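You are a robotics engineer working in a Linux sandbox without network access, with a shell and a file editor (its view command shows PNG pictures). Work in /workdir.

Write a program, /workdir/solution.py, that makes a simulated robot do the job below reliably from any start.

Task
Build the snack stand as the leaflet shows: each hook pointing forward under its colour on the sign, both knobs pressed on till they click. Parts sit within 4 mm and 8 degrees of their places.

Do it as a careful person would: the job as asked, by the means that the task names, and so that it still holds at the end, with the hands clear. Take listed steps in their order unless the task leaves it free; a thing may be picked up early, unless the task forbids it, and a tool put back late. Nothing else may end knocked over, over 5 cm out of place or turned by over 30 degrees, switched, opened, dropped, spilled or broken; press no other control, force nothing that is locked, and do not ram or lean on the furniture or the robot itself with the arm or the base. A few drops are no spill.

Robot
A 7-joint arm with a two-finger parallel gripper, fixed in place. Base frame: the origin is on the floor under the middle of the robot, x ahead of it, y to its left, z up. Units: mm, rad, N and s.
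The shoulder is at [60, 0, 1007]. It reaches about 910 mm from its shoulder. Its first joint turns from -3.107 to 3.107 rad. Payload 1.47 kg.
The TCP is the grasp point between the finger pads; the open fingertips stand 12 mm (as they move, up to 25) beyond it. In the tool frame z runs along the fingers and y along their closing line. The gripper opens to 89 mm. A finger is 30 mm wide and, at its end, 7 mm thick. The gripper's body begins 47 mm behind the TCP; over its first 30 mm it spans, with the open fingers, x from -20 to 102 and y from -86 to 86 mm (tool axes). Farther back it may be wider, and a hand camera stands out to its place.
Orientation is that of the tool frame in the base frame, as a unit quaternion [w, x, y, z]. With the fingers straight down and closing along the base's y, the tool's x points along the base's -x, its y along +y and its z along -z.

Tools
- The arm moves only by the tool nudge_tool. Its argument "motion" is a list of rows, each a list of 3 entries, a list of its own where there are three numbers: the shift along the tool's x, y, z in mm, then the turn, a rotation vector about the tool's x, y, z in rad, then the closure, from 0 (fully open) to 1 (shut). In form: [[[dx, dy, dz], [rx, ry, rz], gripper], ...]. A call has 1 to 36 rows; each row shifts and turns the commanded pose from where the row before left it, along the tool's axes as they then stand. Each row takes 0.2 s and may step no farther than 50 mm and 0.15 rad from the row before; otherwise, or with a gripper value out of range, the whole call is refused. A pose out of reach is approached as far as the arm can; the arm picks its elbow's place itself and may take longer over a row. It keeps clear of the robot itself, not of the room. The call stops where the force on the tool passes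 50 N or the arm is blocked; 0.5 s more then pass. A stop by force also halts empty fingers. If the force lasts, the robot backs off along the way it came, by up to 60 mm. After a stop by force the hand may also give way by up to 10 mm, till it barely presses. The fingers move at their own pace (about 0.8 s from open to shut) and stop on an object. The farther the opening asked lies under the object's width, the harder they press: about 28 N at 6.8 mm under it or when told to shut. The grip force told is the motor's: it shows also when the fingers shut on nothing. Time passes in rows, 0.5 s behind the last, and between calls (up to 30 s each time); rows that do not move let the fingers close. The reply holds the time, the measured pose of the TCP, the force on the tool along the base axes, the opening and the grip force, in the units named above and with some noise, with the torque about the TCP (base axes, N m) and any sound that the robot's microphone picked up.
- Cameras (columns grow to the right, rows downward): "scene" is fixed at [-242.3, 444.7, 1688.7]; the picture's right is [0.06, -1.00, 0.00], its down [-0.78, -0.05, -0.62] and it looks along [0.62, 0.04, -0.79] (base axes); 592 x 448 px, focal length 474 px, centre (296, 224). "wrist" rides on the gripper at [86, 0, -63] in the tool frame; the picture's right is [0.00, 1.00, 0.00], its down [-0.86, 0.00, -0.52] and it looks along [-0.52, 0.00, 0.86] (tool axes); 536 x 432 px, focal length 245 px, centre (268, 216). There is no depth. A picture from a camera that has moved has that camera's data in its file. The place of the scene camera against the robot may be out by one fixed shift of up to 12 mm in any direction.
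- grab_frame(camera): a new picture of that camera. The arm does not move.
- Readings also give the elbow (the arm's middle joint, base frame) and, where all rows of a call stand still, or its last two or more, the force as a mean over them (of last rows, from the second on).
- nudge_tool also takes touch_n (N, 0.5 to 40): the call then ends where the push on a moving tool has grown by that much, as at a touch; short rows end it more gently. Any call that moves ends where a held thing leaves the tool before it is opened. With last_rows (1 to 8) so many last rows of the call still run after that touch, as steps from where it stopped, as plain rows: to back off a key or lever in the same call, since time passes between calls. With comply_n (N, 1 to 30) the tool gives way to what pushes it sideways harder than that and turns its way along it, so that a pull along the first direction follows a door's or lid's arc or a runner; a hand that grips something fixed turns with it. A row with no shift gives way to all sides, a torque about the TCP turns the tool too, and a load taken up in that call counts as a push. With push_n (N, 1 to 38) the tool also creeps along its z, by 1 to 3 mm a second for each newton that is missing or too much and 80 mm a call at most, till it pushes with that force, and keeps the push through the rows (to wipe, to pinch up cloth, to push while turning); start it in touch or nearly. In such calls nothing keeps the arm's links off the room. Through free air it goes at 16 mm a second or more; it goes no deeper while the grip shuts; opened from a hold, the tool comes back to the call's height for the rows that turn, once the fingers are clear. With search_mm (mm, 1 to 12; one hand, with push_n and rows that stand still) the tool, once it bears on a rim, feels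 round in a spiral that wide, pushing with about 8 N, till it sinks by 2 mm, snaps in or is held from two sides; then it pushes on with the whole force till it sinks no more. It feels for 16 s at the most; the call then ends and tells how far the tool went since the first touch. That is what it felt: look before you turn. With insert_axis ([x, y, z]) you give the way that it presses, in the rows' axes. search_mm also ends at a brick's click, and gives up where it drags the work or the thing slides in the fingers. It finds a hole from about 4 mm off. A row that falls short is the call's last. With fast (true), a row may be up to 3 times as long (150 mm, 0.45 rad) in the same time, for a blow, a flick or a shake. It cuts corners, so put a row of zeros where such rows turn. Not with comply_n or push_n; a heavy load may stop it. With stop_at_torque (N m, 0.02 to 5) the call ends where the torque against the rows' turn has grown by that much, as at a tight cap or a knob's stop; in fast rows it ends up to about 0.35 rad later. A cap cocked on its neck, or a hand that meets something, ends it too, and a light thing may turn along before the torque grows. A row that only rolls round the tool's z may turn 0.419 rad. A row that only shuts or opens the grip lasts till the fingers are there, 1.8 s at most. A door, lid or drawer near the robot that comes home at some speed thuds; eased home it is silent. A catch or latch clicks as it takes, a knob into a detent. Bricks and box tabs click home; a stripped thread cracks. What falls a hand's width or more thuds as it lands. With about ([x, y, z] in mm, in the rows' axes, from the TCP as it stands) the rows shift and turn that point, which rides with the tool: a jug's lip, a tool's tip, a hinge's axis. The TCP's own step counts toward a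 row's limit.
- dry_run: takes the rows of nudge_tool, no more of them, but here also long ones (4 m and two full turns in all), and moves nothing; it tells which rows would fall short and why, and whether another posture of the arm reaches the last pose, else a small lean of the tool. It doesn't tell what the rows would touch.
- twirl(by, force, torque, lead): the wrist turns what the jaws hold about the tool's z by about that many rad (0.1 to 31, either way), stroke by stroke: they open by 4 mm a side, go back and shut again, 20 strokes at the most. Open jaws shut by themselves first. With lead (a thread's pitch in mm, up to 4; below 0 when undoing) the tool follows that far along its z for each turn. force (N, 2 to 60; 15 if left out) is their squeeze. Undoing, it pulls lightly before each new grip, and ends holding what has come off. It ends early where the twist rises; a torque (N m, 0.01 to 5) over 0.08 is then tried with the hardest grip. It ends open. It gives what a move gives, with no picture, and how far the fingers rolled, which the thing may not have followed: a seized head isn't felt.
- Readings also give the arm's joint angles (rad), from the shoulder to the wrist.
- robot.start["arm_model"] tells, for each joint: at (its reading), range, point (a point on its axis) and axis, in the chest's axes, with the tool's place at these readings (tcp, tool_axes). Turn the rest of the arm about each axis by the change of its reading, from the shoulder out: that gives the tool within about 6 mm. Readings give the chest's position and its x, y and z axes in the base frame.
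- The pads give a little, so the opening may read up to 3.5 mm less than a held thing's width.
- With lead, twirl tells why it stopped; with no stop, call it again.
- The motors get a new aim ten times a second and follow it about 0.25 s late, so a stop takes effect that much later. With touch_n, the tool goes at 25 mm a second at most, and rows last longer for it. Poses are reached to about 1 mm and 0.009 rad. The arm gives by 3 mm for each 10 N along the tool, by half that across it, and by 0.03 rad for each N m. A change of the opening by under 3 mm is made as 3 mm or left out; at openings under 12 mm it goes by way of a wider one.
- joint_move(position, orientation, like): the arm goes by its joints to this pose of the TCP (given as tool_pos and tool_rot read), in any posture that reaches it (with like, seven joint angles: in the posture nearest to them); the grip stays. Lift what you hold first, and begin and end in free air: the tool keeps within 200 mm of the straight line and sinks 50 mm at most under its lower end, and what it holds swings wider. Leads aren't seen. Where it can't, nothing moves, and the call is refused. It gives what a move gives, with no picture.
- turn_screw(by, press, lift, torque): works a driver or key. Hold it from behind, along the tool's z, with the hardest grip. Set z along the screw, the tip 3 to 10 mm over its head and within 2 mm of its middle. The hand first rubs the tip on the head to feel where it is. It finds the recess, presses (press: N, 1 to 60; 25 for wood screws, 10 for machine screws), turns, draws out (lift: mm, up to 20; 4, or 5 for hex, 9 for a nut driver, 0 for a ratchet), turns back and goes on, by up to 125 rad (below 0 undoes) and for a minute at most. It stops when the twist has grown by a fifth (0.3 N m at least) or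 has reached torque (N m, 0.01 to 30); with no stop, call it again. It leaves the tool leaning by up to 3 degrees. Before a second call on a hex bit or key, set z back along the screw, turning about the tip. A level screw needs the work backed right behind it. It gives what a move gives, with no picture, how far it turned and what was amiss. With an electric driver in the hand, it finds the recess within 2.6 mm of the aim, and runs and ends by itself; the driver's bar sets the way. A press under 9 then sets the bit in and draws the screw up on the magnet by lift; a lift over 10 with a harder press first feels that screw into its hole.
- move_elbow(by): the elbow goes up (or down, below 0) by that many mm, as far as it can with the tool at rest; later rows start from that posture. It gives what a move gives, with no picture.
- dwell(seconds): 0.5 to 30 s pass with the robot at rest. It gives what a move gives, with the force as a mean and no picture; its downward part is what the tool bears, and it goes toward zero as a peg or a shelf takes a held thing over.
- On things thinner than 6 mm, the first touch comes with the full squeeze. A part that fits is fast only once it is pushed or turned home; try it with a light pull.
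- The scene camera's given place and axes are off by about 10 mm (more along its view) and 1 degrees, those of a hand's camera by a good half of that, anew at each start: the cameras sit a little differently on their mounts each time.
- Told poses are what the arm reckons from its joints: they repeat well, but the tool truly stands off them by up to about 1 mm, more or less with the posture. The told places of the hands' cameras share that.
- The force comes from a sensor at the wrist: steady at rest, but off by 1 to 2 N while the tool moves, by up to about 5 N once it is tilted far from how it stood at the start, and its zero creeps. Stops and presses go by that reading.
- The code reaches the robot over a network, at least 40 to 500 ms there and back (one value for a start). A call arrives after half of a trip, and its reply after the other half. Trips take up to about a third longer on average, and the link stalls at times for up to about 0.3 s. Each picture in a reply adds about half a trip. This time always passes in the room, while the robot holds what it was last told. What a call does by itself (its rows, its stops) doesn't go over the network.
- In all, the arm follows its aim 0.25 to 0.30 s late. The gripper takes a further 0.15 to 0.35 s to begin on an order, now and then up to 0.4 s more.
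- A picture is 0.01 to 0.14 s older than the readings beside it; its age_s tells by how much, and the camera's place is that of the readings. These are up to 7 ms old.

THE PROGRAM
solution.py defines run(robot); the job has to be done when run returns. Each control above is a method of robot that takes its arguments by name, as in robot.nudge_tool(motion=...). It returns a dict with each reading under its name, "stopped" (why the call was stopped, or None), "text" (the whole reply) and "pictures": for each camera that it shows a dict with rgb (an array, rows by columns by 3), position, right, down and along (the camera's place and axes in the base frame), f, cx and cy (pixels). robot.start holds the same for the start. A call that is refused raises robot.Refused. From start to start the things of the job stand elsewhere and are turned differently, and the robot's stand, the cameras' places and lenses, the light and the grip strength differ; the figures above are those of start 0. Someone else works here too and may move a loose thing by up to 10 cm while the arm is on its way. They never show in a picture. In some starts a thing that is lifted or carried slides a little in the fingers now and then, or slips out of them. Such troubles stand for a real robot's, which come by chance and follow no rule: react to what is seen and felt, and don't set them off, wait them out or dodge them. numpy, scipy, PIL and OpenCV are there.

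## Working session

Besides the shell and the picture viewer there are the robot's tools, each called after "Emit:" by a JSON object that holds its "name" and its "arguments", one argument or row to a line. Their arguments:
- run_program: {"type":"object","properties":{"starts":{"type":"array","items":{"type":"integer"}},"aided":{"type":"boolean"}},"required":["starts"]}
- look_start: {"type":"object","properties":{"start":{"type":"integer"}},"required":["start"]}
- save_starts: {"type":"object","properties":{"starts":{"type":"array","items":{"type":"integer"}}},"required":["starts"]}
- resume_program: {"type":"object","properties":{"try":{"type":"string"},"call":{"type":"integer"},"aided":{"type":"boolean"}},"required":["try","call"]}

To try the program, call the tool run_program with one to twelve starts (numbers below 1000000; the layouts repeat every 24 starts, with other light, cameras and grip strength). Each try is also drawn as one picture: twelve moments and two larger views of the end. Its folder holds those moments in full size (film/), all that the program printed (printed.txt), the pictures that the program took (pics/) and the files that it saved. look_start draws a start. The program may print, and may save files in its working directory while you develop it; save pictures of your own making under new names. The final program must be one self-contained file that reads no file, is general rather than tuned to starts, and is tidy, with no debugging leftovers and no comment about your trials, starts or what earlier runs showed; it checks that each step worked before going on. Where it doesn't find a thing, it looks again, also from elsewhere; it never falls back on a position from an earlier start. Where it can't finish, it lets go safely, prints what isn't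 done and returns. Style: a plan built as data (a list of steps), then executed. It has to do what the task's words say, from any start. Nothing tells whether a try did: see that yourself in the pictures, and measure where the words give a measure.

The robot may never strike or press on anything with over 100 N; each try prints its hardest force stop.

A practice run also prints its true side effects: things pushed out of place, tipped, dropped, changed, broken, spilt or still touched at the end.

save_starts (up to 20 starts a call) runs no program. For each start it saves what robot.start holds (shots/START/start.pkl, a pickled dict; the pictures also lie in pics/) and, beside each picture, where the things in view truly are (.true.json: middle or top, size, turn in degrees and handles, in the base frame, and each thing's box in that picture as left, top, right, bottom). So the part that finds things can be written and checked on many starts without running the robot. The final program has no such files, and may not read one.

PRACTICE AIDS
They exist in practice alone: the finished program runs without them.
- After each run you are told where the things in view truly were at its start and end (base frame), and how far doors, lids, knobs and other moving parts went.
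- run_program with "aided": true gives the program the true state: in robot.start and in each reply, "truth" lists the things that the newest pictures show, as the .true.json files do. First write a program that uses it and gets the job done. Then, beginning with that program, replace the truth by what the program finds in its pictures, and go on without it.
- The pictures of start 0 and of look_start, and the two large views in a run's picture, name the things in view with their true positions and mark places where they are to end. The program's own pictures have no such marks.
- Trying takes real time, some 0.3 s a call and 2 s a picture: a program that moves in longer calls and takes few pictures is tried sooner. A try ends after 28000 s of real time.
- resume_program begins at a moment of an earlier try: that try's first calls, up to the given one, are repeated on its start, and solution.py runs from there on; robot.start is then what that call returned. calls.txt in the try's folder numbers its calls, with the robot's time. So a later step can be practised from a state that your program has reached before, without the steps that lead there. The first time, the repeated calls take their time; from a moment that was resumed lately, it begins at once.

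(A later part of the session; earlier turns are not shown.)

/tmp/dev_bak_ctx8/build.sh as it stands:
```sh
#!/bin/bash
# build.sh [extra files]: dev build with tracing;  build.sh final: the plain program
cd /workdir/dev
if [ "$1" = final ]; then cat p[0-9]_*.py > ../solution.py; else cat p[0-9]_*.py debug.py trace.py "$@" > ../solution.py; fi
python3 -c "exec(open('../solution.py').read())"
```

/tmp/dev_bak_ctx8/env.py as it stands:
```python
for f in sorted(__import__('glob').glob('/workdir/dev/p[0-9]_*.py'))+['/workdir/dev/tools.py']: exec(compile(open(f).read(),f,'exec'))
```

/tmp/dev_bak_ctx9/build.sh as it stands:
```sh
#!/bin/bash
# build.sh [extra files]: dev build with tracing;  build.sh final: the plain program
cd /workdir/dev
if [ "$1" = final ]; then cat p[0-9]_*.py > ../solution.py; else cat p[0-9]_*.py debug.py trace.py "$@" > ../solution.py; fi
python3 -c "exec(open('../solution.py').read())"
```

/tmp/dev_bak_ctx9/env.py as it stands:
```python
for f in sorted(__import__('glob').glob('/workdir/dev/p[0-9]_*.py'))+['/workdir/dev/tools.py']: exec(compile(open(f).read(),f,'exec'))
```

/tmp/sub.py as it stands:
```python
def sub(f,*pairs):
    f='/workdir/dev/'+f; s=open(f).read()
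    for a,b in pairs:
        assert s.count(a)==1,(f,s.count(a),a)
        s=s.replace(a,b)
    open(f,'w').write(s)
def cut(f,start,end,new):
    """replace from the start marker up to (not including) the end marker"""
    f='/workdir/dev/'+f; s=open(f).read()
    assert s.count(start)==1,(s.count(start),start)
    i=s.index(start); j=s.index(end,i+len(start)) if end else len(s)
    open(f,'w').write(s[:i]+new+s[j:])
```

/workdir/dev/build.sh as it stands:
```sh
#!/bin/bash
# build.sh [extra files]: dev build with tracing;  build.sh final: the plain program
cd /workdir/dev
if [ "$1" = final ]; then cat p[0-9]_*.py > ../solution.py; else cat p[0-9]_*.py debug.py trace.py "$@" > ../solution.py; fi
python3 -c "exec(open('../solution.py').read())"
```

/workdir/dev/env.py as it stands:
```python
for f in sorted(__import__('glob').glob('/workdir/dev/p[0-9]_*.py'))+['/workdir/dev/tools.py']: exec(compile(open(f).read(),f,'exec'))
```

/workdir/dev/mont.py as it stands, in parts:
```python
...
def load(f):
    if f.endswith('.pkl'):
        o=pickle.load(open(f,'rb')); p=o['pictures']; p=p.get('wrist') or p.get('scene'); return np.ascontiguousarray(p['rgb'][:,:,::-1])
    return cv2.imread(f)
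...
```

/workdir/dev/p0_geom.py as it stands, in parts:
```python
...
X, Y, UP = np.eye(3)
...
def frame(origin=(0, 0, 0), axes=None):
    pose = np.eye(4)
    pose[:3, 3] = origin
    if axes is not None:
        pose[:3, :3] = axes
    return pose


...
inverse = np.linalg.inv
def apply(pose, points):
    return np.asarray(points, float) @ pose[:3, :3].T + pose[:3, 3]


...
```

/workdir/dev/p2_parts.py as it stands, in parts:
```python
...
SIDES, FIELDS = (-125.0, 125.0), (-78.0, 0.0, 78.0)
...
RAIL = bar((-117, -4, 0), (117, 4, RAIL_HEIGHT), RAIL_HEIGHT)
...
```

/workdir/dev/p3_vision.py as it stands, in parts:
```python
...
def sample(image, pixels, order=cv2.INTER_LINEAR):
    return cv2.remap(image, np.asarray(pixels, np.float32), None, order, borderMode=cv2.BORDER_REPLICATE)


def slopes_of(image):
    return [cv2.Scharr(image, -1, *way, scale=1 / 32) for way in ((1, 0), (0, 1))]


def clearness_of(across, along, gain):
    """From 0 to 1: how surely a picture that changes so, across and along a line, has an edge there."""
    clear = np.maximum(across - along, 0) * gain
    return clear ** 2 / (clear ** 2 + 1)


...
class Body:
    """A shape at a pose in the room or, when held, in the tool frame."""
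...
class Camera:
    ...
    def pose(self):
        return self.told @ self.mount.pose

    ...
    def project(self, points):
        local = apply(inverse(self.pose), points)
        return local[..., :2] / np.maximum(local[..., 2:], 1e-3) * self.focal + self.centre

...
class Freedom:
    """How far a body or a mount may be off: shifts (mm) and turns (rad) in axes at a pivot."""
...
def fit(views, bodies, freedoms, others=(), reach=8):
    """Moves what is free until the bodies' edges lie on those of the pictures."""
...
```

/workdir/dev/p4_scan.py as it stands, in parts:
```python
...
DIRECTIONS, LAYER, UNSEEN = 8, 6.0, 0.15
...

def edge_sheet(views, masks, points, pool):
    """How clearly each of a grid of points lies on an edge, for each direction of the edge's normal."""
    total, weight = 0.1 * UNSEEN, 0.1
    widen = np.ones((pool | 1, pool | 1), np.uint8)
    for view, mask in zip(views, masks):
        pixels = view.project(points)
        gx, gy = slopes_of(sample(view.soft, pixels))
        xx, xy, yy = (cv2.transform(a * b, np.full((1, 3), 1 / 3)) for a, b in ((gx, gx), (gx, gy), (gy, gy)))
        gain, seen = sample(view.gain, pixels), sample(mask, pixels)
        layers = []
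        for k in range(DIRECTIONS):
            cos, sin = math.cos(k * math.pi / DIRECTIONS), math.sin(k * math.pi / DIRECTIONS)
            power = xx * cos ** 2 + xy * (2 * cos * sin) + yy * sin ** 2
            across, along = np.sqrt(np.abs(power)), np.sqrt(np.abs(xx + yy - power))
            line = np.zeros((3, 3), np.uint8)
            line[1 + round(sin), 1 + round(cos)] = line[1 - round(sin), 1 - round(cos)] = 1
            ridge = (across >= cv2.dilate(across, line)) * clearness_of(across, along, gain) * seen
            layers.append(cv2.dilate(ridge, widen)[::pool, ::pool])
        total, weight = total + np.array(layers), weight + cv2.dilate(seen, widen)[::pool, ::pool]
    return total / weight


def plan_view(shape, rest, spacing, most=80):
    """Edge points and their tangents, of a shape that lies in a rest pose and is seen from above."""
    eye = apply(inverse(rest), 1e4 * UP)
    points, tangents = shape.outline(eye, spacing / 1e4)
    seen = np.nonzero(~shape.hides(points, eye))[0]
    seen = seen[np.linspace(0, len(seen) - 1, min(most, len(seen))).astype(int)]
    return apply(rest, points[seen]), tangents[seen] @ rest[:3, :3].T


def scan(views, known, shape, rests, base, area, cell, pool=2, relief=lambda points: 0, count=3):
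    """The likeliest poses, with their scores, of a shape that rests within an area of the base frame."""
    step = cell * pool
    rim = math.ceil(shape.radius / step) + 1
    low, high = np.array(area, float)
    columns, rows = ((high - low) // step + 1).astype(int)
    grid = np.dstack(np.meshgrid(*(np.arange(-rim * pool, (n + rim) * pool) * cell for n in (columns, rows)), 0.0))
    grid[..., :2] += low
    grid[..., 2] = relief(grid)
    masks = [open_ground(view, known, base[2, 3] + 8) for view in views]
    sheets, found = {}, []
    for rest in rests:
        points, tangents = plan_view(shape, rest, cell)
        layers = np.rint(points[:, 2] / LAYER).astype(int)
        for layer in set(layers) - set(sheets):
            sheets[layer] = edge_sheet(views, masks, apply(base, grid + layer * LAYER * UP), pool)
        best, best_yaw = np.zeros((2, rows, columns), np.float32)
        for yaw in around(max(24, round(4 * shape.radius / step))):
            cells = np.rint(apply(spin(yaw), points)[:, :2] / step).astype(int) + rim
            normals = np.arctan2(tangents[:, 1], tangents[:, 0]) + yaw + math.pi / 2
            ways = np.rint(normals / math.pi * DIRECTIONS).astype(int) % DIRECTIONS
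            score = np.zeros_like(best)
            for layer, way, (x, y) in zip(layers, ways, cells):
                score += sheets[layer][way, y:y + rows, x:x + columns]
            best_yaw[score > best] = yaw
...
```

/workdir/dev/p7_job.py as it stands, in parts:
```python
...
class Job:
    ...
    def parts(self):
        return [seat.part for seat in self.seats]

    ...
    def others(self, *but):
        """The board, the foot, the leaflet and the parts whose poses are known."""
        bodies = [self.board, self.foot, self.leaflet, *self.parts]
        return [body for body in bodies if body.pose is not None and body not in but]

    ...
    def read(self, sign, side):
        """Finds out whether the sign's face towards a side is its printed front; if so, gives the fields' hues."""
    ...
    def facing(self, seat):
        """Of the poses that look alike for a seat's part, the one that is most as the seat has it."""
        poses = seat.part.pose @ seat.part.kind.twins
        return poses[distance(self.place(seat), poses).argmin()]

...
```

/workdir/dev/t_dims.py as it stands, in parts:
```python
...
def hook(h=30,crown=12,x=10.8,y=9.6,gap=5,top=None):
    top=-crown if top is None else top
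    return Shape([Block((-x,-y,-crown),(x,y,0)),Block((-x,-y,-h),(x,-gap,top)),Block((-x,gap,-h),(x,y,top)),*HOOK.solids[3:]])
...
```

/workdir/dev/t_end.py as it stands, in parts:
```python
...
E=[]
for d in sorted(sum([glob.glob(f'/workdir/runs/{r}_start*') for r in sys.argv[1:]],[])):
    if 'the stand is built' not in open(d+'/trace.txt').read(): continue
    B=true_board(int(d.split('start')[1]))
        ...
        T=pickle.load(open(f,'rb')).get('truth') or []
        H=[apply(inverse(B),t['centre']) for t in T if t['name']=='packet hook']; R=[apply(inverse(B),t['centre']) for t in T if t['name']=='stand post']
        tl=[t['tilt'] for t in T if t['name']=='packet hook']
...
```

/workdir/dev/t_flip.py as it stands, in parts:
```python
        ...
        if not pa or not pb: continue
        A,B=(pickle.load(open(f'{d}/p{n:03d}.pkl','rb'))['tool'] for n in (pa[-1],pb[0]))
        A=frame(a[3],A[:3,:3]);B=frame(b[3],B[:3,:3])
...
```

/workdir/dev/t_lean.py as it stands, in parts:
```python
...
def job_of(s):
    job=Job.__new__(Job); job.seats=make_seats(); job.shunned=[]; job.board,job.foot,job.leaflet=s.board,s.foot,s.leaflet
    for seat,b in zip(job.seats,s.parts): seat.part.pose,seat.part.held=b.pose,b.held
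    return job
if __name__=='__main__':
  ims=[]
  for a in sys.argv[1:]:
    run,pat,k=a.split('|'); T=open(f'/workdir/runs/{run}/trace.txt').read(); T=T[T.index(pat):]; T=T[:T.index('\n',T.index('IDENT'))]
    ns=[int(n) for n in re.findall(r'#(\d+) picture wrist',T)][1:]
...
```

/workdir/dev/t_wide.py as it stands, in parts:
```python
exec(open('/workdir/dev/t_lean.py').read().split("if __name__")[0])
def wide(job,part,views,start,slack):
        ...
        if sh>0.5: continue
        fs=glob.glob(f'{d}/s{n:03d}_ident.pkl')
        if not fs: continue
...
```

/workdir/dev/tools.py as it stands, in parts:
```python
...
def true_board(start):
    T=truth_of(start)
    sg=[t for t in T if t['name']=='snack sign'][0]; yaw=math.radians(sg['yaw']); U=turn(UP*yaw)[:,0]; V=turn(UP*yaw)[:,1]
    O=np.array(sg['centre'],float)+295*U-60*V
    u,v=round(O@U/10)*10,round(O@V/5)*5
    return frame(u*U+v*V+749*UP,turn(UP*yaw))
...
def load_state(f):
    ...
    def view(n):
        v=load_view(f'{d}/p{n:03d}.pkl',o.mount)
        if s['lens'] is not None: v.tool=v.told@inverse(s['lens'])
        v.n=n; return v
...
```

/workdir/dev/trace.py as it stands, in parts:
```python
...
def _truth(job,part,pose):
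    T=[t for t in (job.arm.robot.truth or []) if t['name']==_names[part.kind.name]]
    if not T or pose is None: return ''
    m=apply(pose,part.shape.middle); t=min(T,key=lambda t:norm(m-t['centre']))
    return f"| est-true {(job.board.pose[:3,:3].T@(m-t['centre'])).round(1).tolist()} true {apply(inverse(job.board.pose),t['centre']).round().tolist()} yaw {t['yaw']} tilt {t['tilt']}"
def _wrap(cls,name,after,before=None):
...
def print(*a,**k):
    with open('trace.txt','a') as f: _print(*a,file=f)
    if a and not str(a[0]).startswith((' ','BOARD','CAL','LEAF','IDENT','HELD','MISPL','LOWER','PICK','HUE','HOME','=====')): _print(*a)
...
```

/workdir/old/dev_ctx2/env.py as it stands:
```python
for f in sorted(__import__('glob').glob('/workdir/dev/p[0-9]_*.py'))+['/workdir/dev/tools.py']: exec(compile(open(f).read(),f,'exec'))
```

```bash
cd /workdir/dev; export OMP_NUM_THREADS=1; cat > t_hook.py <<'E'
exec(open('/workdir/dev/t_lean.py').read().split("if __name__")[0])
R=[]
for d in sorted(sum([glob.glob(f'/workdir/runs/{r}_start*') for r in sys.argv[1:]],[])):
    T=open(d+'/trace.txt').read()
    if 'the stand is built' not in T: continue
    B=true_board(int(d.split('start')[1])); n=0; rec={}
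    for l in T.splitlines():
        m=re.match(r'  #(\d+) ',l)
        if m: n=int(m.group(1))
        if l.startswith('PICK'): rec={'kind':l.split()[1]}
        if rec.get('kind')!='hook': continue
        if l.startswith('HELD'): rec['held']=eval(l.split('est-true ')[1].split(' true')[0])[0]; rec['grip']=float(l.split('vs grip [')[1].split()[0])
        if l.startswith('MISPL'): rec['mis']=eval(l[10:])[0][0]
        if l.startswith('LOWERED'): rec['low']=eval(l[l.index('['):l.index(']')+1])[0]
        if l.startswith('IDENT hook True') and 'mis' in rec and 'low' in rec:
            s=load_state(f'{d}/s{n:03d}_ident.pkl'); job=job_of(s); k=[k for k,v in enumerate(s.raw['views']) if v and v[-1]==n][0]
            part=job.parts[k]; views=[s.view(i) for i in s.raw['views'][k]]; x=FIELDS[np.abs(np.array(FIELDS)-rec['low']).argmin()]
            tr=pickle.load(open(f'{d}/p{n:03d}.pkl','rb'))['truth']; H=[apply(inverse(B),t['centre']) for t in tr if t['name']=='packet hook']; h=min(H,key=lambda h:abs(h[0]-x)+abs(h[2]-183))
            est=apply(inverse(s.foot.pose),part.pose[:3,3])[0]-x
            rail=job.parts[2]; t=Body(RAIL,job.facing(job.seats[2])); fit(views,[t],[Freedom(t,(1.5,1.5,1),(0,0,0.004))],job.others(rail),5)
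            ru=apply(inverse(s.foot.pose),t.pose[:3,3])[0]
            bu=apply(inverse(B),apply(s.foot.pose,(x,100,190)))[0]-x
            row=[bu,rec['mis'],rec['grip'],rec['low']-x,est,ru,h[0]-x]; R.append(row); rec={}
            if abs(row[-1])>1.7: print(d[14:],x,np.round(row,1))
R=np.array(R); print('board mis grip low est rail true'); print(R.mean(0),R.std(0)); print(np.corrcoef(R.T)[-1])
for nm,e in (('est',R[:,4]),('est-rail',R[:,4]-R[:,5]),('est-.5rail',R[:,4]-R[:,5]/2),('low',R[:,3]),('low-mis',R[:,3]-R[:,1])): print(nm,(e-R[:,6]).mean().round(2),(e-R[:,6]).std().round(2),np.abs(e-R[:,6]).max().round(1))
np.save('/tmp/hook.npy',R)
E
python3 t_hook.py 031 038 039 040
```

```text
031_start48 -78.0 [ 0.7 -1.7 -0.3 -2.3 -2.  -0.3 -2.3]
031_start48 0.0 [ 0.7 -2.3 -1.  -1.8 -2.5 -0.2 -3.2]
031_start49 -78.0 [-1.3  1.1 -3.2  1.6  2.9  0.9  2.8]
031_start54 -78.0 [ 0.7 -0.4 -0.9 -1.6 -1.6  0.  -2.1]
038_start67 -78.0 [ 0.2 -0.3  1.5 -1.1 -2.8  0.  -3. ]
038_start69 0.0 [-0.9 -2.4 -1.6 -2.7 -1.2 -0.8 -3. ]
038_start70 -78.0 [ 0.  -0.6 -0.8 -0.9 -2.5 -0.3 -2.1]
038_start70 78.0 [ 0.  -0.3 -2.2 -1.4  0.3 -0.5 -1.8]
038_start71 0.0 [ 0.2 -0.2  1.1 -0.4 -1.5  0.3 -2. ]
038_start71 78.0 [0.2 0.8 0.3 2.  2.7 0.8 2. ]
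039_start74 78.0 [-0.3  1.  -1.4  1.   1.7  0.2  2. ]
039_start80 -78.0 [-0.2 -0.8 -0.1 -1.  -1.4  0.1 -1.8]
039_start84 78.0 [-0.1 -0.9 -2.7  0.   2.7 -0.9  2. ]
039_start85 0.0 [ 0.8  2.5  0.   3.1  3.1 -0.8  1.9]
040_start76 0.0 [ 0.  -2.6  0.  -2.1 -3.2 -0.6 -3. ]
040_start76 0.0 [ 0.  -1.2  0.5 -2.1 -2.4 -0.7 -2.3]
040_start86 0.0 [-0.  -2.1  0.1 -1.5 -1.6 -0.6 -2.1]
040_start90 0.0 [-0.3 -1.4  1.5 -1.7 -2.3 -0.4 -3.4]
board mis grip low est rail true
[-0.03 -0.3  -0.61 -0.36 -0.05 -0.14 -0.32] [0.7  0.88 0.91 1.01 1.34 0.54 1.24]
[-0.1   0.6  -0.36  0.72  0.81  0.15  1.  ]
est 0.26 0.81 2.3
est-rail 0.4 0.94 2.7
est-.5rail 0.33 0.84 2.4
low -0.04 0.86 2.2
low-mis 0.25 1.15 3.7
```

```bash
cd /workdir/dev; export OMP_NUM_THREADS=1; cp p4_scan.py /tmp/p4_old.py; python3 - <<'E'
exec(open('/tmp/sub.py').read())
cut('p4_scan.py','def edge_sheet(','def plan_view(','''def edge_sheet(views, masks, points, pool):
    """How clearly each of a grid of points lies on an edge, for each direction of the edge's normal."""
    total, weight = np.full((DIRECTIONS, *points[::pool, ::pool].shape[:2]), 0.1 * UNSEEN, np.float32), 0.1
    widen = np.ones((pool | 1, pool | 1), np.uint8)
    for view, mask in zip(views, masks):
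        pixels = np.vstack([np.float32(view.project(rows)) for rows in np.array_split(points, 16)])
        slopes = itertools.combinations_with_replacement(slopes_of(sample(view.soft, pixels)), 2)
        xx, xy, yy = (cv2.transform(a * b, np.full((1, 3), 1 / 3)) for a, b in slopes)
        gain, seen = sample(view.gain, pixels), sample(mask, pixels)
        for k, layer in enumerate(total):
            cos, sin = math.cos(k * math.pi / DIRECTIONS), math.sin(k * math.pi / DIRECTIONS)
            power = xx * cos ** 2 + xy * (2 * cos * sin) + yy * sin ** 2
            across, along = np.sqrt(np.abs(power)), np.sqrt(np.abs(xx + yy - power))
            line = np.zeros((3, 3), np.uint8)
            line[1 + round(sin), 1 + round(cos)] = line[1 - round(sin), 1 - round(cos)] = 1
            ridge = (across >= cv2.dilate(across, line)) * clearness_of(across, along, gain) * seen
            layer += cv2.dilate(ridge, widen)[::pool, ::pool]
        weight = weight + cv2.dilate(seen, widen)[::pool, ::pool]
    return total / weight


''')
sub('p4_scan.py',
('''    grid = np.dstack(np.meshgrid(*(np.arange(-rim * pool, (n + rim) * pool) * cell for n in (columns, rows)), 0.0))
    grid[..., :2] += low
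    grid[..., 2] = relief(grid)
''','''    xs, ys = (start + np.arange(-rim * pool, (n + rim) * pool) * cell for start, n in zip(low, (columns, rows)))
    grid = np.float32(np.dstack(np.meshgrid(xs, ys, 0.0)))
    grid[..., 2] = relief(grid)
'''),
('''            sheets[layer] = edge_sheet(views, masks, apply(base, grid + layer * LAYER * UP), pool)
''','''            sheets[layer] = edge_sheet(views, masks, cv2.transform(grid, (base @ frame(layer * LAYER * UP))[:3]), pool)
'''))
E
python3 t_mem.py
```

```text
loaded now 82 peak 82
views 9 now 171 peak 171
scan 2 3.1s now 190 peak 275
[[-311.0, -16.0, 0.0], [-337.3, -17.2, 9.1], [-344.0, -22.0, 0.0]]
scan 7 1.7s now 210 peak 275
[[60.1, -123.1, 11.2], [-188.0, 11.0, 0.0], [-188.4, 12.9, 24.7]]
lean 2.5s now 208 peak 275
[0.388, 0.513, 0.536, 0.469, 0.539, 0.612, 0.59, 0.501, 0.384]
grips now 208 peak 275
detour now 208 peak 275
detour now 210 peak 275
```

```bash
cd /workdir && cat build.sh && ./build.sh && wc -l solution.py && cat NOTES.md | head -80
```

```text
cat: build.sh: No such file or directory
```

```bash
cd /workdir && cat dev/p7_job.py
```

```text
# ---------------------------------------------------------------- the job

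SURE, SEEN, FAINT, CHANCE = 0.52, 0.42, 0.32, 0.22
TABLE_AREA = np.array([(-560, -190), (560, 260)])
AIRSPACE = np.c_[TABLE_AREA, (-15, 285)]
SWEEP = [(-290, -40), (0, -60), (290, -40), (-170, 120), (170, 120)]
SLANTED_SWEEP = [(290, -10), (110, -10), (-110, -10), (-290, -10)]
LOOKOUTS = [(0, 0, 0), (-150, -20, 0), (0, 30, 50), (150, -20, 0)]
HOPS = [(0, 0), (0, 1.3), (0, -1.3), (1.5, 0), (-1.5, 0), (0, 2.6), (0, -2.6)]
SWAYS = (3.3, -3.3, 6.6, -6.6, 10, -10)
PATCH = Shape([Block((-130, -90, 0), (130, 90, 1))])
STAND_FRONT = Shape([Block((-135, STAND_Y - 20, RAIL_SEAT), (135, STAND_Y - 19, KNOB_SEAT))])


class Part(Body):
    """A part of the kit. Its pose is None while it is lost; views are those it was last seen in."""

    def __init__(self, kind, kept=None):
        super().__init__(kind.shape, None)
        self.kind, self.kept, self.views, self.fallen = kind, kept, [], False

    @property
    def astray(self):
        """Whether it has fallen and is so long that it may stand in the arm's way."""
        return self.fallen and self.shape.radius > 100


@dataclass(eq=False)
class Seat:
    """A part's place in the stand. It goes on over the given points of other seats.

    Give is how much higher the part stands till it is pressed; slide is how far it may slide down by itself.
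    """
    name: str
    part: Part
    spot: tuple
    over: list = field(default_factory=list)
    give: float = 0.0
    slide: float = 0.0
    hue: float = None
    filled: bool = False

    def admits(self, height):
        """Whether a part that was lowered to so high over the seat may be let go."""
        return -7 < height < max(self.give, self.slide) + 4


def tint_of(views, points, others):
    """The colour that the points show in the views, as a spot on the colour wheel; None where they are hidden."""
    colours = np.vstack([sample(view.soft, view.project(points)[None])[0][view.shows(points, others)]
                         for view in views])
    if len(colours) < len(points) / 2:
        return None
    red, green, blue = (colours / (colours.sum(1, keepdims=True) + 20)).mean(0)
    return np.array([2 * red - green - blue, math.sqrt(3) * (green - blue)])


def patch_of(xs, ys, zs):
    return np.array(list(itertools.product(xs, ys, zs)), float)


BLANK = 0.2
FIELD_FACE = patch_of(np.linspace(-30, 30, 9), [-3], (27, 44, 61))
HOOK_FACES = np.vstack([patch_of((-10.6, 10.6), (-5, 0, 5), (-4, -8)), patch_of((-6, 0, 6), (-5, 0, 5), [0.4]),
                        patch_of((-6, 0, 6), (-10, 10), (-6, -12))])


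class Job:
    """What is known of the room, and the work done in it."""

    def __init__(self, robot, seats):
        self.arm, self.seats = Arm(robot), seats
        self.board = self.foot = self.leaflet = self.camera = self.grasp = None
        self.leaflet_at, self.overview, self.shunned, self.putting_back = LEAFLET_AT, [], [], False

    # ------------------------------------------------------------ getting about

    @property
    def parts(self):
        return [seat.part for seat in self.seats]

    @property
    def held(self):
        return next((part for part in self.parts if part.held), None)

    @property
    def sign_seat(self):
        return next(seat for seat in self.seats if seat.part.kind is SIGNS)

    def place(self, seat):
        return self.foot.pose @ frame(seat.spot)

    def goals(self, seat):
        """The poses in which a seat's part may be let go."""
        poses = self.place(seat) @ seat.part.kind.twins
        return np.concatenate([shifted(poses, height * UP) for height in sorted({0, seat.slide})])

    def others(self, *but):
        """The board, the foot, the leaflet and the parts whose poses are known."""
        bodies = [self.board, self.foot, self.leaflet, *self.parts]
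        return [body for body in bodies if body.pose is not None and body not in but]

    def world(self, *but):
        bodies = [body for body in self.others(self.board, self.foot, *but) if not body.held]
        return World(self.board.pose, self.foot.pose, bodies, self.shunned)

    def hand(self, *tools):
        """The hull of the hand and what it holds, also where that may slide to with the tool at some poses."""
        opening = round(self.arm.opening)
        places = [frame(), *(frame(-SAG * tool[2, :3]) for tool in tools)] if self.held else []
        return sum((self.held.hull.at(place) for place in places), hand_hull(opening, opening))

    def travel(self, goal):
        """Goes to a pose by a clear route; tells whether it got there.

        It feels its way where that is narrow, and wherever a long part that fell may stand up.
        """
        start, world = self.arm.pose, self.world()
        hand, wide = self.hand(), self.hand(start, goal)
        roomy = self.held and world.room(wide, start)[0] > 0
        corners = ((roomy and route(start, goal, wide, world)) or route(start, goal, hand, world)
                   or winding_route(start, goal, hand, world))
        for corner in corners or ():
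            gaps = world.room(hand, np.array([self.arm.pose, *between(self.arm.pose, corner, 14)]))
            if gaps[0] > 15:
                self.arm.straighten()
            last = self.arm.pose
            narrow = gaps.min() < ROUTE_ROOM and norm(rotvec(inverse(last) @ corner)) < 0.2
            if not narrow and not any(part.astray for part in self.parts):
                self.arm.move(corner)
            elif not self.arm.move(corner, stride=10, touch_n=5 if narrow else 8):
                self.arm.move(towards(self.arm.pose, last, 15))
                return False
        return corners is not None

    def reach(self, goal):
        """Goes to a pose, by way of home if the joints have to be unwound; tells whether it got there."""
        for attempt in range(3):
            if attempt > 1 or (self.arm.twist > 1.5 and not self.held):
                self.go_home()
            with suppress(FellShort):
                return self.travel(goal)
        return False

    def shun(self, tool, why):
        """Gives up at a pose of the tool, and has later grips avoid it."""
        self.shunned.append(tool)
        raise Trouble(why)

    def go(self, goal):
        if not self.reach(goal):
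            self.shun(goal, "no clear way for the arm")

    def home(self):
        """A pose high over the board; the closer that is to the shoulder, the less the tool leans."""
        spot = self.board.pose @ frame((0, -60, 360))
        return spot @ frame(axes=tool_axes(math.pi / 2, min((norm(spot[:3, 3] - SHOULDER) - 270) / 330, 0.45)))

    def go_home(self):
        """Goes high over the board, and takes the posture with the elbow up."""
        for _ in range(3):
            with suppress(FellShort):
                if self.travel(self.home()):
                    break
                self.arm.rise(20, 5, touch_n=4)
        if self.arm.twist > 0.7 and self.world().room(self.hand(), self.arm.pose, OPEN_ROOM)[0] >= OPEN_ROOM:
            self.arm.swing_to(self.home())

    # ------------------------------------------------------------ looking

    def look(self):
        self.camera = self.arm.look()
        return self.camera

    def look_at(self, body, earlier=(), others=None, **wishes):
        """A picture of a body from close by, and from another side than the earlier ones."""
        others = self.others(body) if others is None else others
        for tool in viewpoints(self.camera, body, others, self.hand(), self.world(), earlier, **wishes)[:8]:
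            if self.reach(tool):
                return self.look()
        raise Trouble("no way to a viewpoint")

    def look_down(self, spot, earlier, **wishes):
        patch = Body(PATCH, self.board.pose @ frame((*spot, 6)))
        return self.look_at(patch, earlier, self.others(self.board), **wishes)

    def find_board(self, views, heights, area):
        guesses = [guess for z in heights
                   for guess in scan(views, [], SETTING_PLAN, [frame()], frame(z * UP), area, 4, 3)]
        trials = [Body(SETTING, pose) for _, pose in sorted(guesses, key=lambda guess: -guess[0])[:8]]
        for trial in trials:
            fit(views, [trial], [Freedom(trial, (15, 15, 20), (0.015, 0.015, 0.03))], reach=10)
        pose = max(trials, key=lambda trial: support(views, trial)[0]).pose
        self.lay_out(frame(pose[:3, 3]) @ spin(bearing_of(pose[:3, 0])))

    def lay_out(self, pose):
        """Takes the board to be at a pose, and all that has a place of its own to be there."""
        self.board, self.foot, self.leaflet = Body(BOARD, pose), Body(FOOT, pose), Body(LEAFLET, pose @ self.leaflet_at)
        for part in self.parts:
            part.pose = part.kept and pose @ frame(part.kept)

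    def find_leaflet(self, views):
        for slack in (15, 4):
            freedom = Freedom(self.leaflet, (slack, slack / 3, 0), (0, 0, 0.015), axes=self.board.pose[:3, :3])
            fit(views, [self.leaflet], [freedom], [self.board], slack + 2)
        self.leaflet_at = inverse(self.board.pose) @ self.leaflet.pose

    def calibrate(self, views, reach):
        """Fits the board's pose and the wrist camera's mount together; gives the support for them."""
        setting, others = Body(SETTING, self.board.pose), self.others(self.board, self.foot)
        freedoms = [Freedom(self.arm.mount, [6] * 3, [0.008] * 3), Freedom(setting, [6] * 3, (0, 0, 0.01))]
        fit(views, [setting], freedoms, others, reach)
        self.lay_out(setting.pose)
        return support(views, setting, others)[0]

    def survey(self):
        """Finds the board, first in the scene picture and then from all sides with the wrist camera."""
        scene = self.arm.picture("scene", Mount())
        self.find_board([scene], range(660, 861, 30), [(-300, -800), (850, 800)])
        self.find_leaflet([scene])
        self.arm.rise(max(0, self.home()[2, 3] - self.arm.pose[2, 3]), 30)
        if not self.arm.swing_to(self.home()):
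            self.arm.unroll()
            self.arm.move(self.home())
        views, (*middle, height) = [self.look()], self.board.pose[:3, 3]
        self.find_board(views, height + np.arange(-40, 41, 20), np.add(middle, [[-90], [90]]))
        for spot, tilts in [*((spot, STEEP) for spot in SWEEP), *((spot, SLANTED[-1:]) for spot in SLANTED_SWEEP)]:
            views.append(self.look_down(spot, views[1:], tilts=tilts))
            self.calibrate(views, 16)
        if self.calibrate(views, 5) < SEEN:
            raise Trouble("the board is not found")
        fit([scene], [self.board, self.foot], [Freedom(scene.mount, [10] * 3, [0.015] * 3)], self.others(), 20)
        self.find_leaflet([scene, *views])
        lenses = [inverse(view.tool) @ view.told for view in views]
        self.arm.lens = reduce(lambda mean, k: blend(mean, lenses[k], 1 / (k + 1)), range(len(lenses)), lenses[0])
        self.overview = views[1:]

    def follow(self, base, riders, view):
        """Moves the board or the foot, with what it bears, where a view shows it pushed; tells whether it was."""
        others, poses = self.others(base), [base.pose]
        known = support([view], base, others)[0]
        if known < SEEN and base is self.foot:
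            rest, area = frame(-FOOT.middle * [1, 1, 0]), [(-150, -90), (150, 120)]
            poses += [pose for _, pose in scan([view], others, FOOT, [rest], self.board.pose, area, 2)]
        trials = [Body(base.shape, pose) for pose in poses]
        for trial in trials:
            freedom = Freedom(trial, (10, 10, 0), (0, 0, 10 / base.shape.radius), base.shape.middle)
            fit([view], [trial], [freedom], others, 24)
        (share, count), pose = max(((support([view], t, others), t.pose) for t in trials), key=lambda t: t[0])
        if share < max(SEEN, known + 0.2) or count < 30 or distance(base.pose, pose) < 4.5:
            return False
        push, others = pose @ inverse(base.pose), self.others(base, *riders)
        before, after = (sum(math.prod(support([view], Body(rider.shape, move @ rider.pose), others))
                             for rider in riders) for move in (frame(), push))
        for body in (*riders, base) if after >= before else ():
            body.pose = push @ body.pose
        return after >= before

    def follow_foot(self, view):
        return self.follow(self.foot, [seat.part for seat in self.seats if seat.filled], view)

    def fitted(self, part, views, pose, slack=2.5, reach=8):
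        """The pose to which the views draw a part from a given one."""
        trial, size = Body(part.shape, pose), np.ptp(part.shape.corners, axis=0)
        turns = np.minimum(0.04 + reach / 100, 2 * slack / np.sqrt(dot(size, size) - size ** 2))
        fit(views, [trial], [Freedom(trial, [slack] * 3, turns, part.shape.middle)], self.others(part), reach)
        return trial.pose

    def guesses(self, part, views, area):
        """Poses within an area where the views suggest a part."""
        world = self.world(part)
        found = scan(views, self.others(part), part.shape, part.kind.rests, world.board, area, 1.5, 2, world.ground, 4)
        return [propped for _, pose in found for propped in world.propped(part.shape, pose)]

    def leanings(self, part, views):
        """Poses in which the views suggest a long part, however it leans on other things."""
        world = self.world(part)
        found = scan_space(views, self.others(part), part.shape, part.kind.rests, world.board, AIRSPACE)
        poses = [self.fitted(part, views, pose, 4) for pose in found]
        return [pose for pose in poses if world.bears(part.shape, pose)]

    def likeliest(self, part, views, poses, handicap=0.0):
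        """Fits a part from each pose and keeps the best, the first being favoured; gives its support."""
        tries, world = [], self.world(part)
        for pose in poses:
            part.pose = self.fitted(part, views, pose)
            share, count = support(views, part, self.others(part))
            share *= world.allows(part.shape, part.pose)
            tries.append(((share - CHANCE - handicap * bool(tries)) * count, share, part.pose))
        _, share, part.pose = max(tries, key=lambda t: t[0])
        return share

    def bed_down(self, part, views):
        """Takes a part to lie on the ground, where the views bear that out as well as its free pose."""
        world, others = self.world(part), self.others(part)
        bedded = Body(part.shape, part.kind.laid_down(part.pose, world))
        sunk = world.heights(part.pose, part.shape.corners).min() < -3
        if sunk or distance(part.pose, bedded.pose, part.shape.radius / 2) < 25:
            fit(views, [bedded], [Freedom(bedded, (3, 3, 0.3), (0, 0, 2 / part.shape.radius), part.shape.middle,
                                          np.eye(3))], others)
            if support(views, bedded, others)[0] > support(views, part, others)[0] - (0.15 if sunk else 0.06):
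                part.pose = bedded.pose
< truncated lines 305-498 >
...0.04, 1 / part.shape.radius)
        for start, slack, handicap in [(taken, 1, 0), (last, 1, 1), (last, 7, 4), *((pose, 2.5, 3) for pose in slid)]:
            trial = Body(part.shape, start, True)
            turns = (stiff, (slack if slack > 3 else 1.5) / 45, stiff)
            freedom = Freedom(trial, (slack, 0.6, 0.7 * slack), turns, apply(inverse(start) @ taken, point), np.eye(3))
            fit([view], [trial], [freedom], self.others(part), round(9 + 2.5 * slack))
            share, count = support([view], trial, self.others(part))
            rise = -(downs @ apply(trial.pose - taken, part.kind.balance)).max()
            tries.append(((share - CHANCE) * count - handicap - 3 * max(rise - 2, 0), trial.pose))
        before, part.pose = part.pose, max(tries, key=lambda t: t[0])[1]
        return view, distance(before, part.pose, part.shape.radius)

    def misplacement(self, over, view):
        """How the points that a part goes on over stand off their places: a shift and a turn on the level.

        A shift along the rail does not count.
        """
        if not over:
            return frame()
        wanted, found = [], []
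        for seat, point in over:
            trial, place = Body(seat.part.shape, self.facing(seat)), self.place(seat)
            fit([view], [trial], [Freedom(trial, (1, 1, 0.3), (0, 0, 0.004))], self.others(seat.part), 5)
            off = apply(inverse(place) @ trial.pose, point) - point
            wanted.append(apply(place, point))
            found.append(apply(place, point + off * (Y if seat.part.kind is RAILS else 1)))
        yaw = wrap(bearing_of(found[-1] - found[0]) - bearing_of(wanted[-1] - wanted[0]))
        return frame(np.mean(found, 0) * [1, 1, 0]) @ spin(yaw) @ frame(np.mean(wanted, 0) * [-1, -1, 0])

    def lower(self, part, goal, rise):
        """Lowers a part, slowly where it enters and where it lands, till it bears; gives the height left.

        A part that seemed to have slid down in the fingers may prove to sit as it was taken.
        """
        def height(pose):
            return (self.arm.pose @ pose)[2, 3] - goal[2, 3]

        doubt = max(height(inverse(self.grasp.grip)) - height(part.pose), 0)
        with suppress(FellShort):
            for end, stride in ((max(rise - 16, 8), 1.6), (8, 5), (-9 - doubt, 1.6)):
                way = height(part.pose) - end
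                if way > 0 and not self.arm.rise(-way, stride, touch_n=4):
                    break
        return height(part.pose) + np.clip(-height(part.pose), 0, doubt)

    def hops(self, part, goal):
        """Shifts by which to try a part at a goal; the lower end of a post may have swung between the pads."""
        hops = [self.foot.pose[:3, :2] @ hop for hop in HOPS]
        sway = unit(np.cross((goal @ self.grasp.grip)[:3, 1], UP))
        return hops[:1] + [way * sway for way in SWAYS if part.kind is POSTS] + hops[1:]

    def put(self, part, goal, seat=None):
        """Carries the held part over a goal, in a seat or not, lines it up by sight, lowers it and lets go."""
        rise, over = self.world().clear_height(part.shape, goal), seat.over if seat else []
        above = shifted(goal, (rise + STANDOFF) * UP)
        for offset in [-50 * self.foot.pose[:3, 1]] * bool(rise > 10) + [SAG * UP]:
            tool = shifted(above, offset) @ inverse(part.pose)
            if self.world().room(self.hand(tool), tool)[0] > 4 and self.reach(tool):
                view = self.refit_held(part)[0]
                if seat and self.follow_foot(view):
                    raise Trouble("the stand has been moved")
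                break
        for hop in self.hops(part, goal):
            for _ in range(3):
                self.go(above @ inverse(part.pose))
                view, off = self.refit_held(part)
                if off < 3:
                    break
            target = shifted(self.misplacement(over, view) @ goal, hop)
            tool = shifted(target, rise * UP) @ inverse(part.pose)
            self.arm.move(tool, stride=4, touch_n=4)
            entries = [apply(self.place(other), point) for other, point in over] or [target[:3, 3]]
            entries = np.array(entries) * [1, 1, 0] + target[2, 3] * UP
            self.arm.line_up(tool, apply(part.pose @ inverse(target), entries))
            left = self.lower(part, goal, rise)
            if seat.admits(left + (goal - self.place(seat))[2, 3]) if seat else left < (4 if rise > 10 else 30):
                return self.let_go(part, goal)
            self.arm.rise(above[2, 3] - (self.arm.pose @ part.pose)[2, 3], 8)
        self.shun(goal @ self.grasp.grip, f"the {part.kind.name} does not go in")

    def let_go(self, part, pose):
        self.arm.set_opening(self.widest(self.grasp.pinch, self.arm.pose, part))
        part.pose, part.held, part.views = pose, False, [self.camera]
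        self.arm.move(self.arm.aim @ frame(-APPROACH * UP), stride=12)

    def set_aside(self, part, goals, later):
        """Puts a part down where the goals will be easy to reach from."""
        self.locate(part)
        detour = best_detour(part.kind, part.pose, goals, self.world(part), later)
        if detour.goal is None:
            raise Trouble(f"no grip on the {part.kind.name}")
        self.pick(part, detour)
        self.put(part, detour.goal)

    def secure_knobs(self):
        """Brings in any knob that might roll off the board, or could not be taken once the stand is up."""
        stand = [Body(seat.part.shape, self.place(seat)) for seat in self.seats if seat.part.kind is not KNOBS]
        later = World(self.board.pose, self.foot.pose, [self.leaflet, *stand])
        for seat in self.seats[len(stand):]:
            part, goals = seat.part, self.goals(seat)
            inside = (np.abs(apply(inverse(self.board.pose), part.middle)[:2]) < BOARD_HALF - 7).all()
            if not inside or best_transfer(KNOBS, part.pose, goals, later).cost > AWKWARD:
                self.set_aside(part, goals, later)

    def free(self, part, goals):
        """Sets aside a loose part that bars the way to this one."""
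        loose = [seat for seat in self.seats if not seat.filled and seat.part is not part and seat.part.views]
        for seat in sorted(loose, key=lambda seat: norm(seat.part.middle - part.middle)):
            world = self.world(part, seat.part)
            if best_detour(part.kind, part.pose, goals, world, world).goal is not None:
                return self.set_aside(seat.part, self.goals(seat), self.world(seat.part))
        raise Trouble(f"no grip on the {part.kind.name}")

    def uncover(self):
        """Sets the sign aside if it reaches up to the hooks, on the stand or leaning on it."""
        seat = self.sign_seat
        if seat.part.pose is not None and self.world().heights(seat.part.pose, SIGN.corners).max() > RAIL_SEAT - 30:
            seat.filled = False
            self.set_aside(seat.part, self.goals(seat), self.world(seat.part))
            self.regroup()

    def find_for(self, seat):
        """Locates the part for a seat; hooks change seats till this one has the hook of its colour."""
        if seat.part.kind is HOOKS:
            self.uncover()
        for _ in range(6):
            part = seat.part
            self.locate(part)
            if part.kind is SIGNS:
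                self.read(part, UP - self.board.pose[:3, 1])
            if part.kind is not HOOKS:
                return part
            tint = tint_of(part.views, apply(part.pose, HOOK_FACES), self.others())
            if tint is not None:
                empty = [other for other in self.seats if other.part.kind is HOOKS and not other.filled]
                match = min([seat, *empty], key=lambda other: abs(wrap(other.hue - bearing_of(tint))))
                seat.part, match.part = match.part, part
                if match is seat:
                    return part
        raise Trouble(f"no hook has the colour for the {seat.name}")

    def install(self, seat):
        """Brings a part to its seat, by way of another grip where one grip cannot do it."""
        for attempt in range(6):
            part, place = self.find_for(seat), self.place(seat)
            if self.seated(seat, min(1.8 + attempt / 3, 3) if part.kind is HOOKS else 4):
                seat.filled, self.shunned = True, []
                return
            kind, world, goals = part.kind, self.world(part), self.goals(seat)
            transfer = best_transfer(kind, part.pose, goals, world)
            if transfer.cost > AWKWARD:
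                detour = best_detour(kind, part.pose, goals, world, world, [goals @ spin(math.pi)])
                transfer = min(transfer, detour, key=cost_of)
            if transfer.goal is None:
                self.free(part, goals)
                continue
            self.pick(part, transfer)
            if norm((transfer.goal - place)[:2, 3]) < 1:
                self.put(part, transfer.goal, seat)
                part.pose = frame(place[:3, 3], part.pose[:3, :3])
            else:
                self.put(part, transfer.goal)
                self.regroup()
        raise InVain(f"the {seat.name} does not stay in its place")

    def press(self, seat):
        """Presses a knob straight down with the side of the shut fingers, harder and harder, till it clicks."""
        if not self.arm.clicked:
            tool = pressing_pose(apply(seat.part.pose, KNOB_LENGTH * UP), self.world(seat.part))
            if tool is None:
                raise Trouble(f"no way to press the {seat.name}")
            self.arm.set_opening(0)
            self.go(shifted(tool, 15 * UP))
            self.arm.line_up(shifted(tool, 15 * UP), [np.zeros(3)])
            if not self.arm.move(shifted(tool, -6 * UP), stride=1.5, touch_n=3):
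                for force in (14, 22, 30, 35, 38):
                    if not self.arm.clicked:
                        self.arm.bear_down(force)
                self.arm.bear_down(1)
            self.arm.rise(20, 4)
        if not self.arm.clicked:
            seat.filled = False
            raise Trouble(f"the {seat.name} did not click")
        self.arm.clicked = False

    def regroup(self):
        """Gets ready for a step: puts back a part that is still held, goes home and looks round."""
        part = self.held
        if part and not self.grasp.pinch.holds(self.arm.opening):
            self.lose(part)
        elif part and self.putting_back:
            self.arm.rise(-400, 5, touch_n=4)
            self.let_go(part, self.arm.pose @ part.pose)
            part.fallen = True
        elif part:
            self.putting_back = True
            self.arm.rise(self.world().clear_height(part.shape, self.arm.pose @ part.pose), 5, touch_n=12)
            self.put(part, self.grasp.take @ inverse(self.grasp.grip))
        self.putting_back = False
        if self.arm.lens is not None:
            self.go_home()
            view = self.look()
            self.follow(self.board, self.others(self.board, self.leaflet), view)
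            self.follow_foot(view)
        for part in self.parts:
            if part.fallen:
                self.locate(part)

    def lose(self, part):
        """Takes a part that left the fingers to be back in place if it was over one, else to lie below."""
        pose = self.arm.pose @ part.pose
        places = [self.grasp.take @ inverse(self.grasp.grip), self.grasp.goal]
        below = self.world().dropped(part.shape, pose)
        part.pose = next((place for place in places if norm((place - pose)[:2, 3]) < 6), below)
        part.held, part.fallen, self.overview = False, True, []

    def leave(self):
        """Ends with empty fingers and the hand clear."""
        for _ in range(4):
            for part in self.parts:
                part.fallen = False
            with suppress(Trouble):
                return self.regroup()


# ---------------------------------------------------------------- the plan

@dataclass(eq=False)
class Step:
    """An act of the job with its arguments.

    It is undone when its seat loses its part, or by any trouble before the seat that it guards is filled.
    """
    what: str
    act: Callable
    args: tuple = ()
    seat: Seat = None
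    guards: Seat = None
    tries: int = 7
    vital: bool = True


def make_seats():
    """The stand's seats in the leaflet's order."""
    tip, names = (0, 0, POST_LENGTH), ("left", "right")
    posts = [Seat(f"{name} post", Part(POSTS, kept), (x, STAND_Y, POST_SEAT), slide=18)
             for name, kept, x in zip(names, POSTS_KEPT, SIDES)]
    tips = [(post, tip) for post in posts]
    rail = Seat("rail", Part(RAILS), (0, STAND_Y, RAIL_SEAT), tips, slide=18)
    hooks = [Seat(f"{name} hook", Part(HOOKS, kept), (x, STAND_Y, HOOK_SEAT), [(rail, (x, 0, RAIL_HEIGHT))])
             for name, kept, x in zip(("left", "middle", "right"), HOOKS_KEPT, FIELDS)]
    sign = Seat("sign", Part(SIGNS, SIGN_KEPT), (0, STAND_Y, SIGN_SEAT), tips, slide=25)
    knobs = [Seat(f"{name} knob", Part(KNOBS), (x, STAND_Y, KNOB_SEAT), [over], give=3)
             for name, x, over in zip(names, SIDES, tips)]
    return [*posts, rail, *hooks, sign, *knobs]


def make_plan(seats):
    def fitting(kind):
        return [Step(f"fit the {seat.name}", Job.install, (seat,), seat) for seat in seats if seat.part.kind is kind]

    def pressing(seat):
        return Step(f"press the {seat.name} on", Job.press, (seat,), seat, tries=3, vital=False)

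    return [Step("find the board", Job.survey, tries=3),
            Step("find the parts", Job.take_stock),
            Step("secure the knobs", Job.secure_knobs, vital=False),
            Step("read the sign", Job.read_sign),
            *fitting(POSTS), *fitting(RAILS), *fitting(HOOKS),
            Step("check the hooks", Job.check, ([HOOKS], 3.2), guards=fitting(SIGNS)[0].seat),
            *fitting(SIGNS),
            *(step for fitted in fitting(KNOBS) for step in (fitted, pressing(fitted.seat))),
            Step("check the stand", Job.check, ([RAILS, HOOKS, SIGNS, KNOBS], 4), tries=2)]


def execute(job, plan):
    """Does the first step that is not done, till none is left or a vital one has no tries left."""
    done = []
    while (step := next((s for s in plan if s not in done and (s.tries > 0 or s.vital)), None)) and step.tries > 0:
        step.tries -= 1
        try:
            job.regroup()
            step.act(job, *step.args)
            done.append(step)
        except (Trouble, ValueError) as trouble:
            print(f"{step.what}: {trouble}")
            step.tries -= 2 * isinstance(trouble, InVain)
            done = [s for s in done if not s.guards or s.guards.filled]
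        done = [s for s in done if not s.seat or s.seat.filled]
    job.leave()
    return [step for step in plan if step not in done]


def run(robot):
    seats = make_seats()
    undone = execute(Job(robot, seats), make_plan(seats))
    print("not done: " + ", ".join(step.what for step in undone) if undone else "the stand is built")
```

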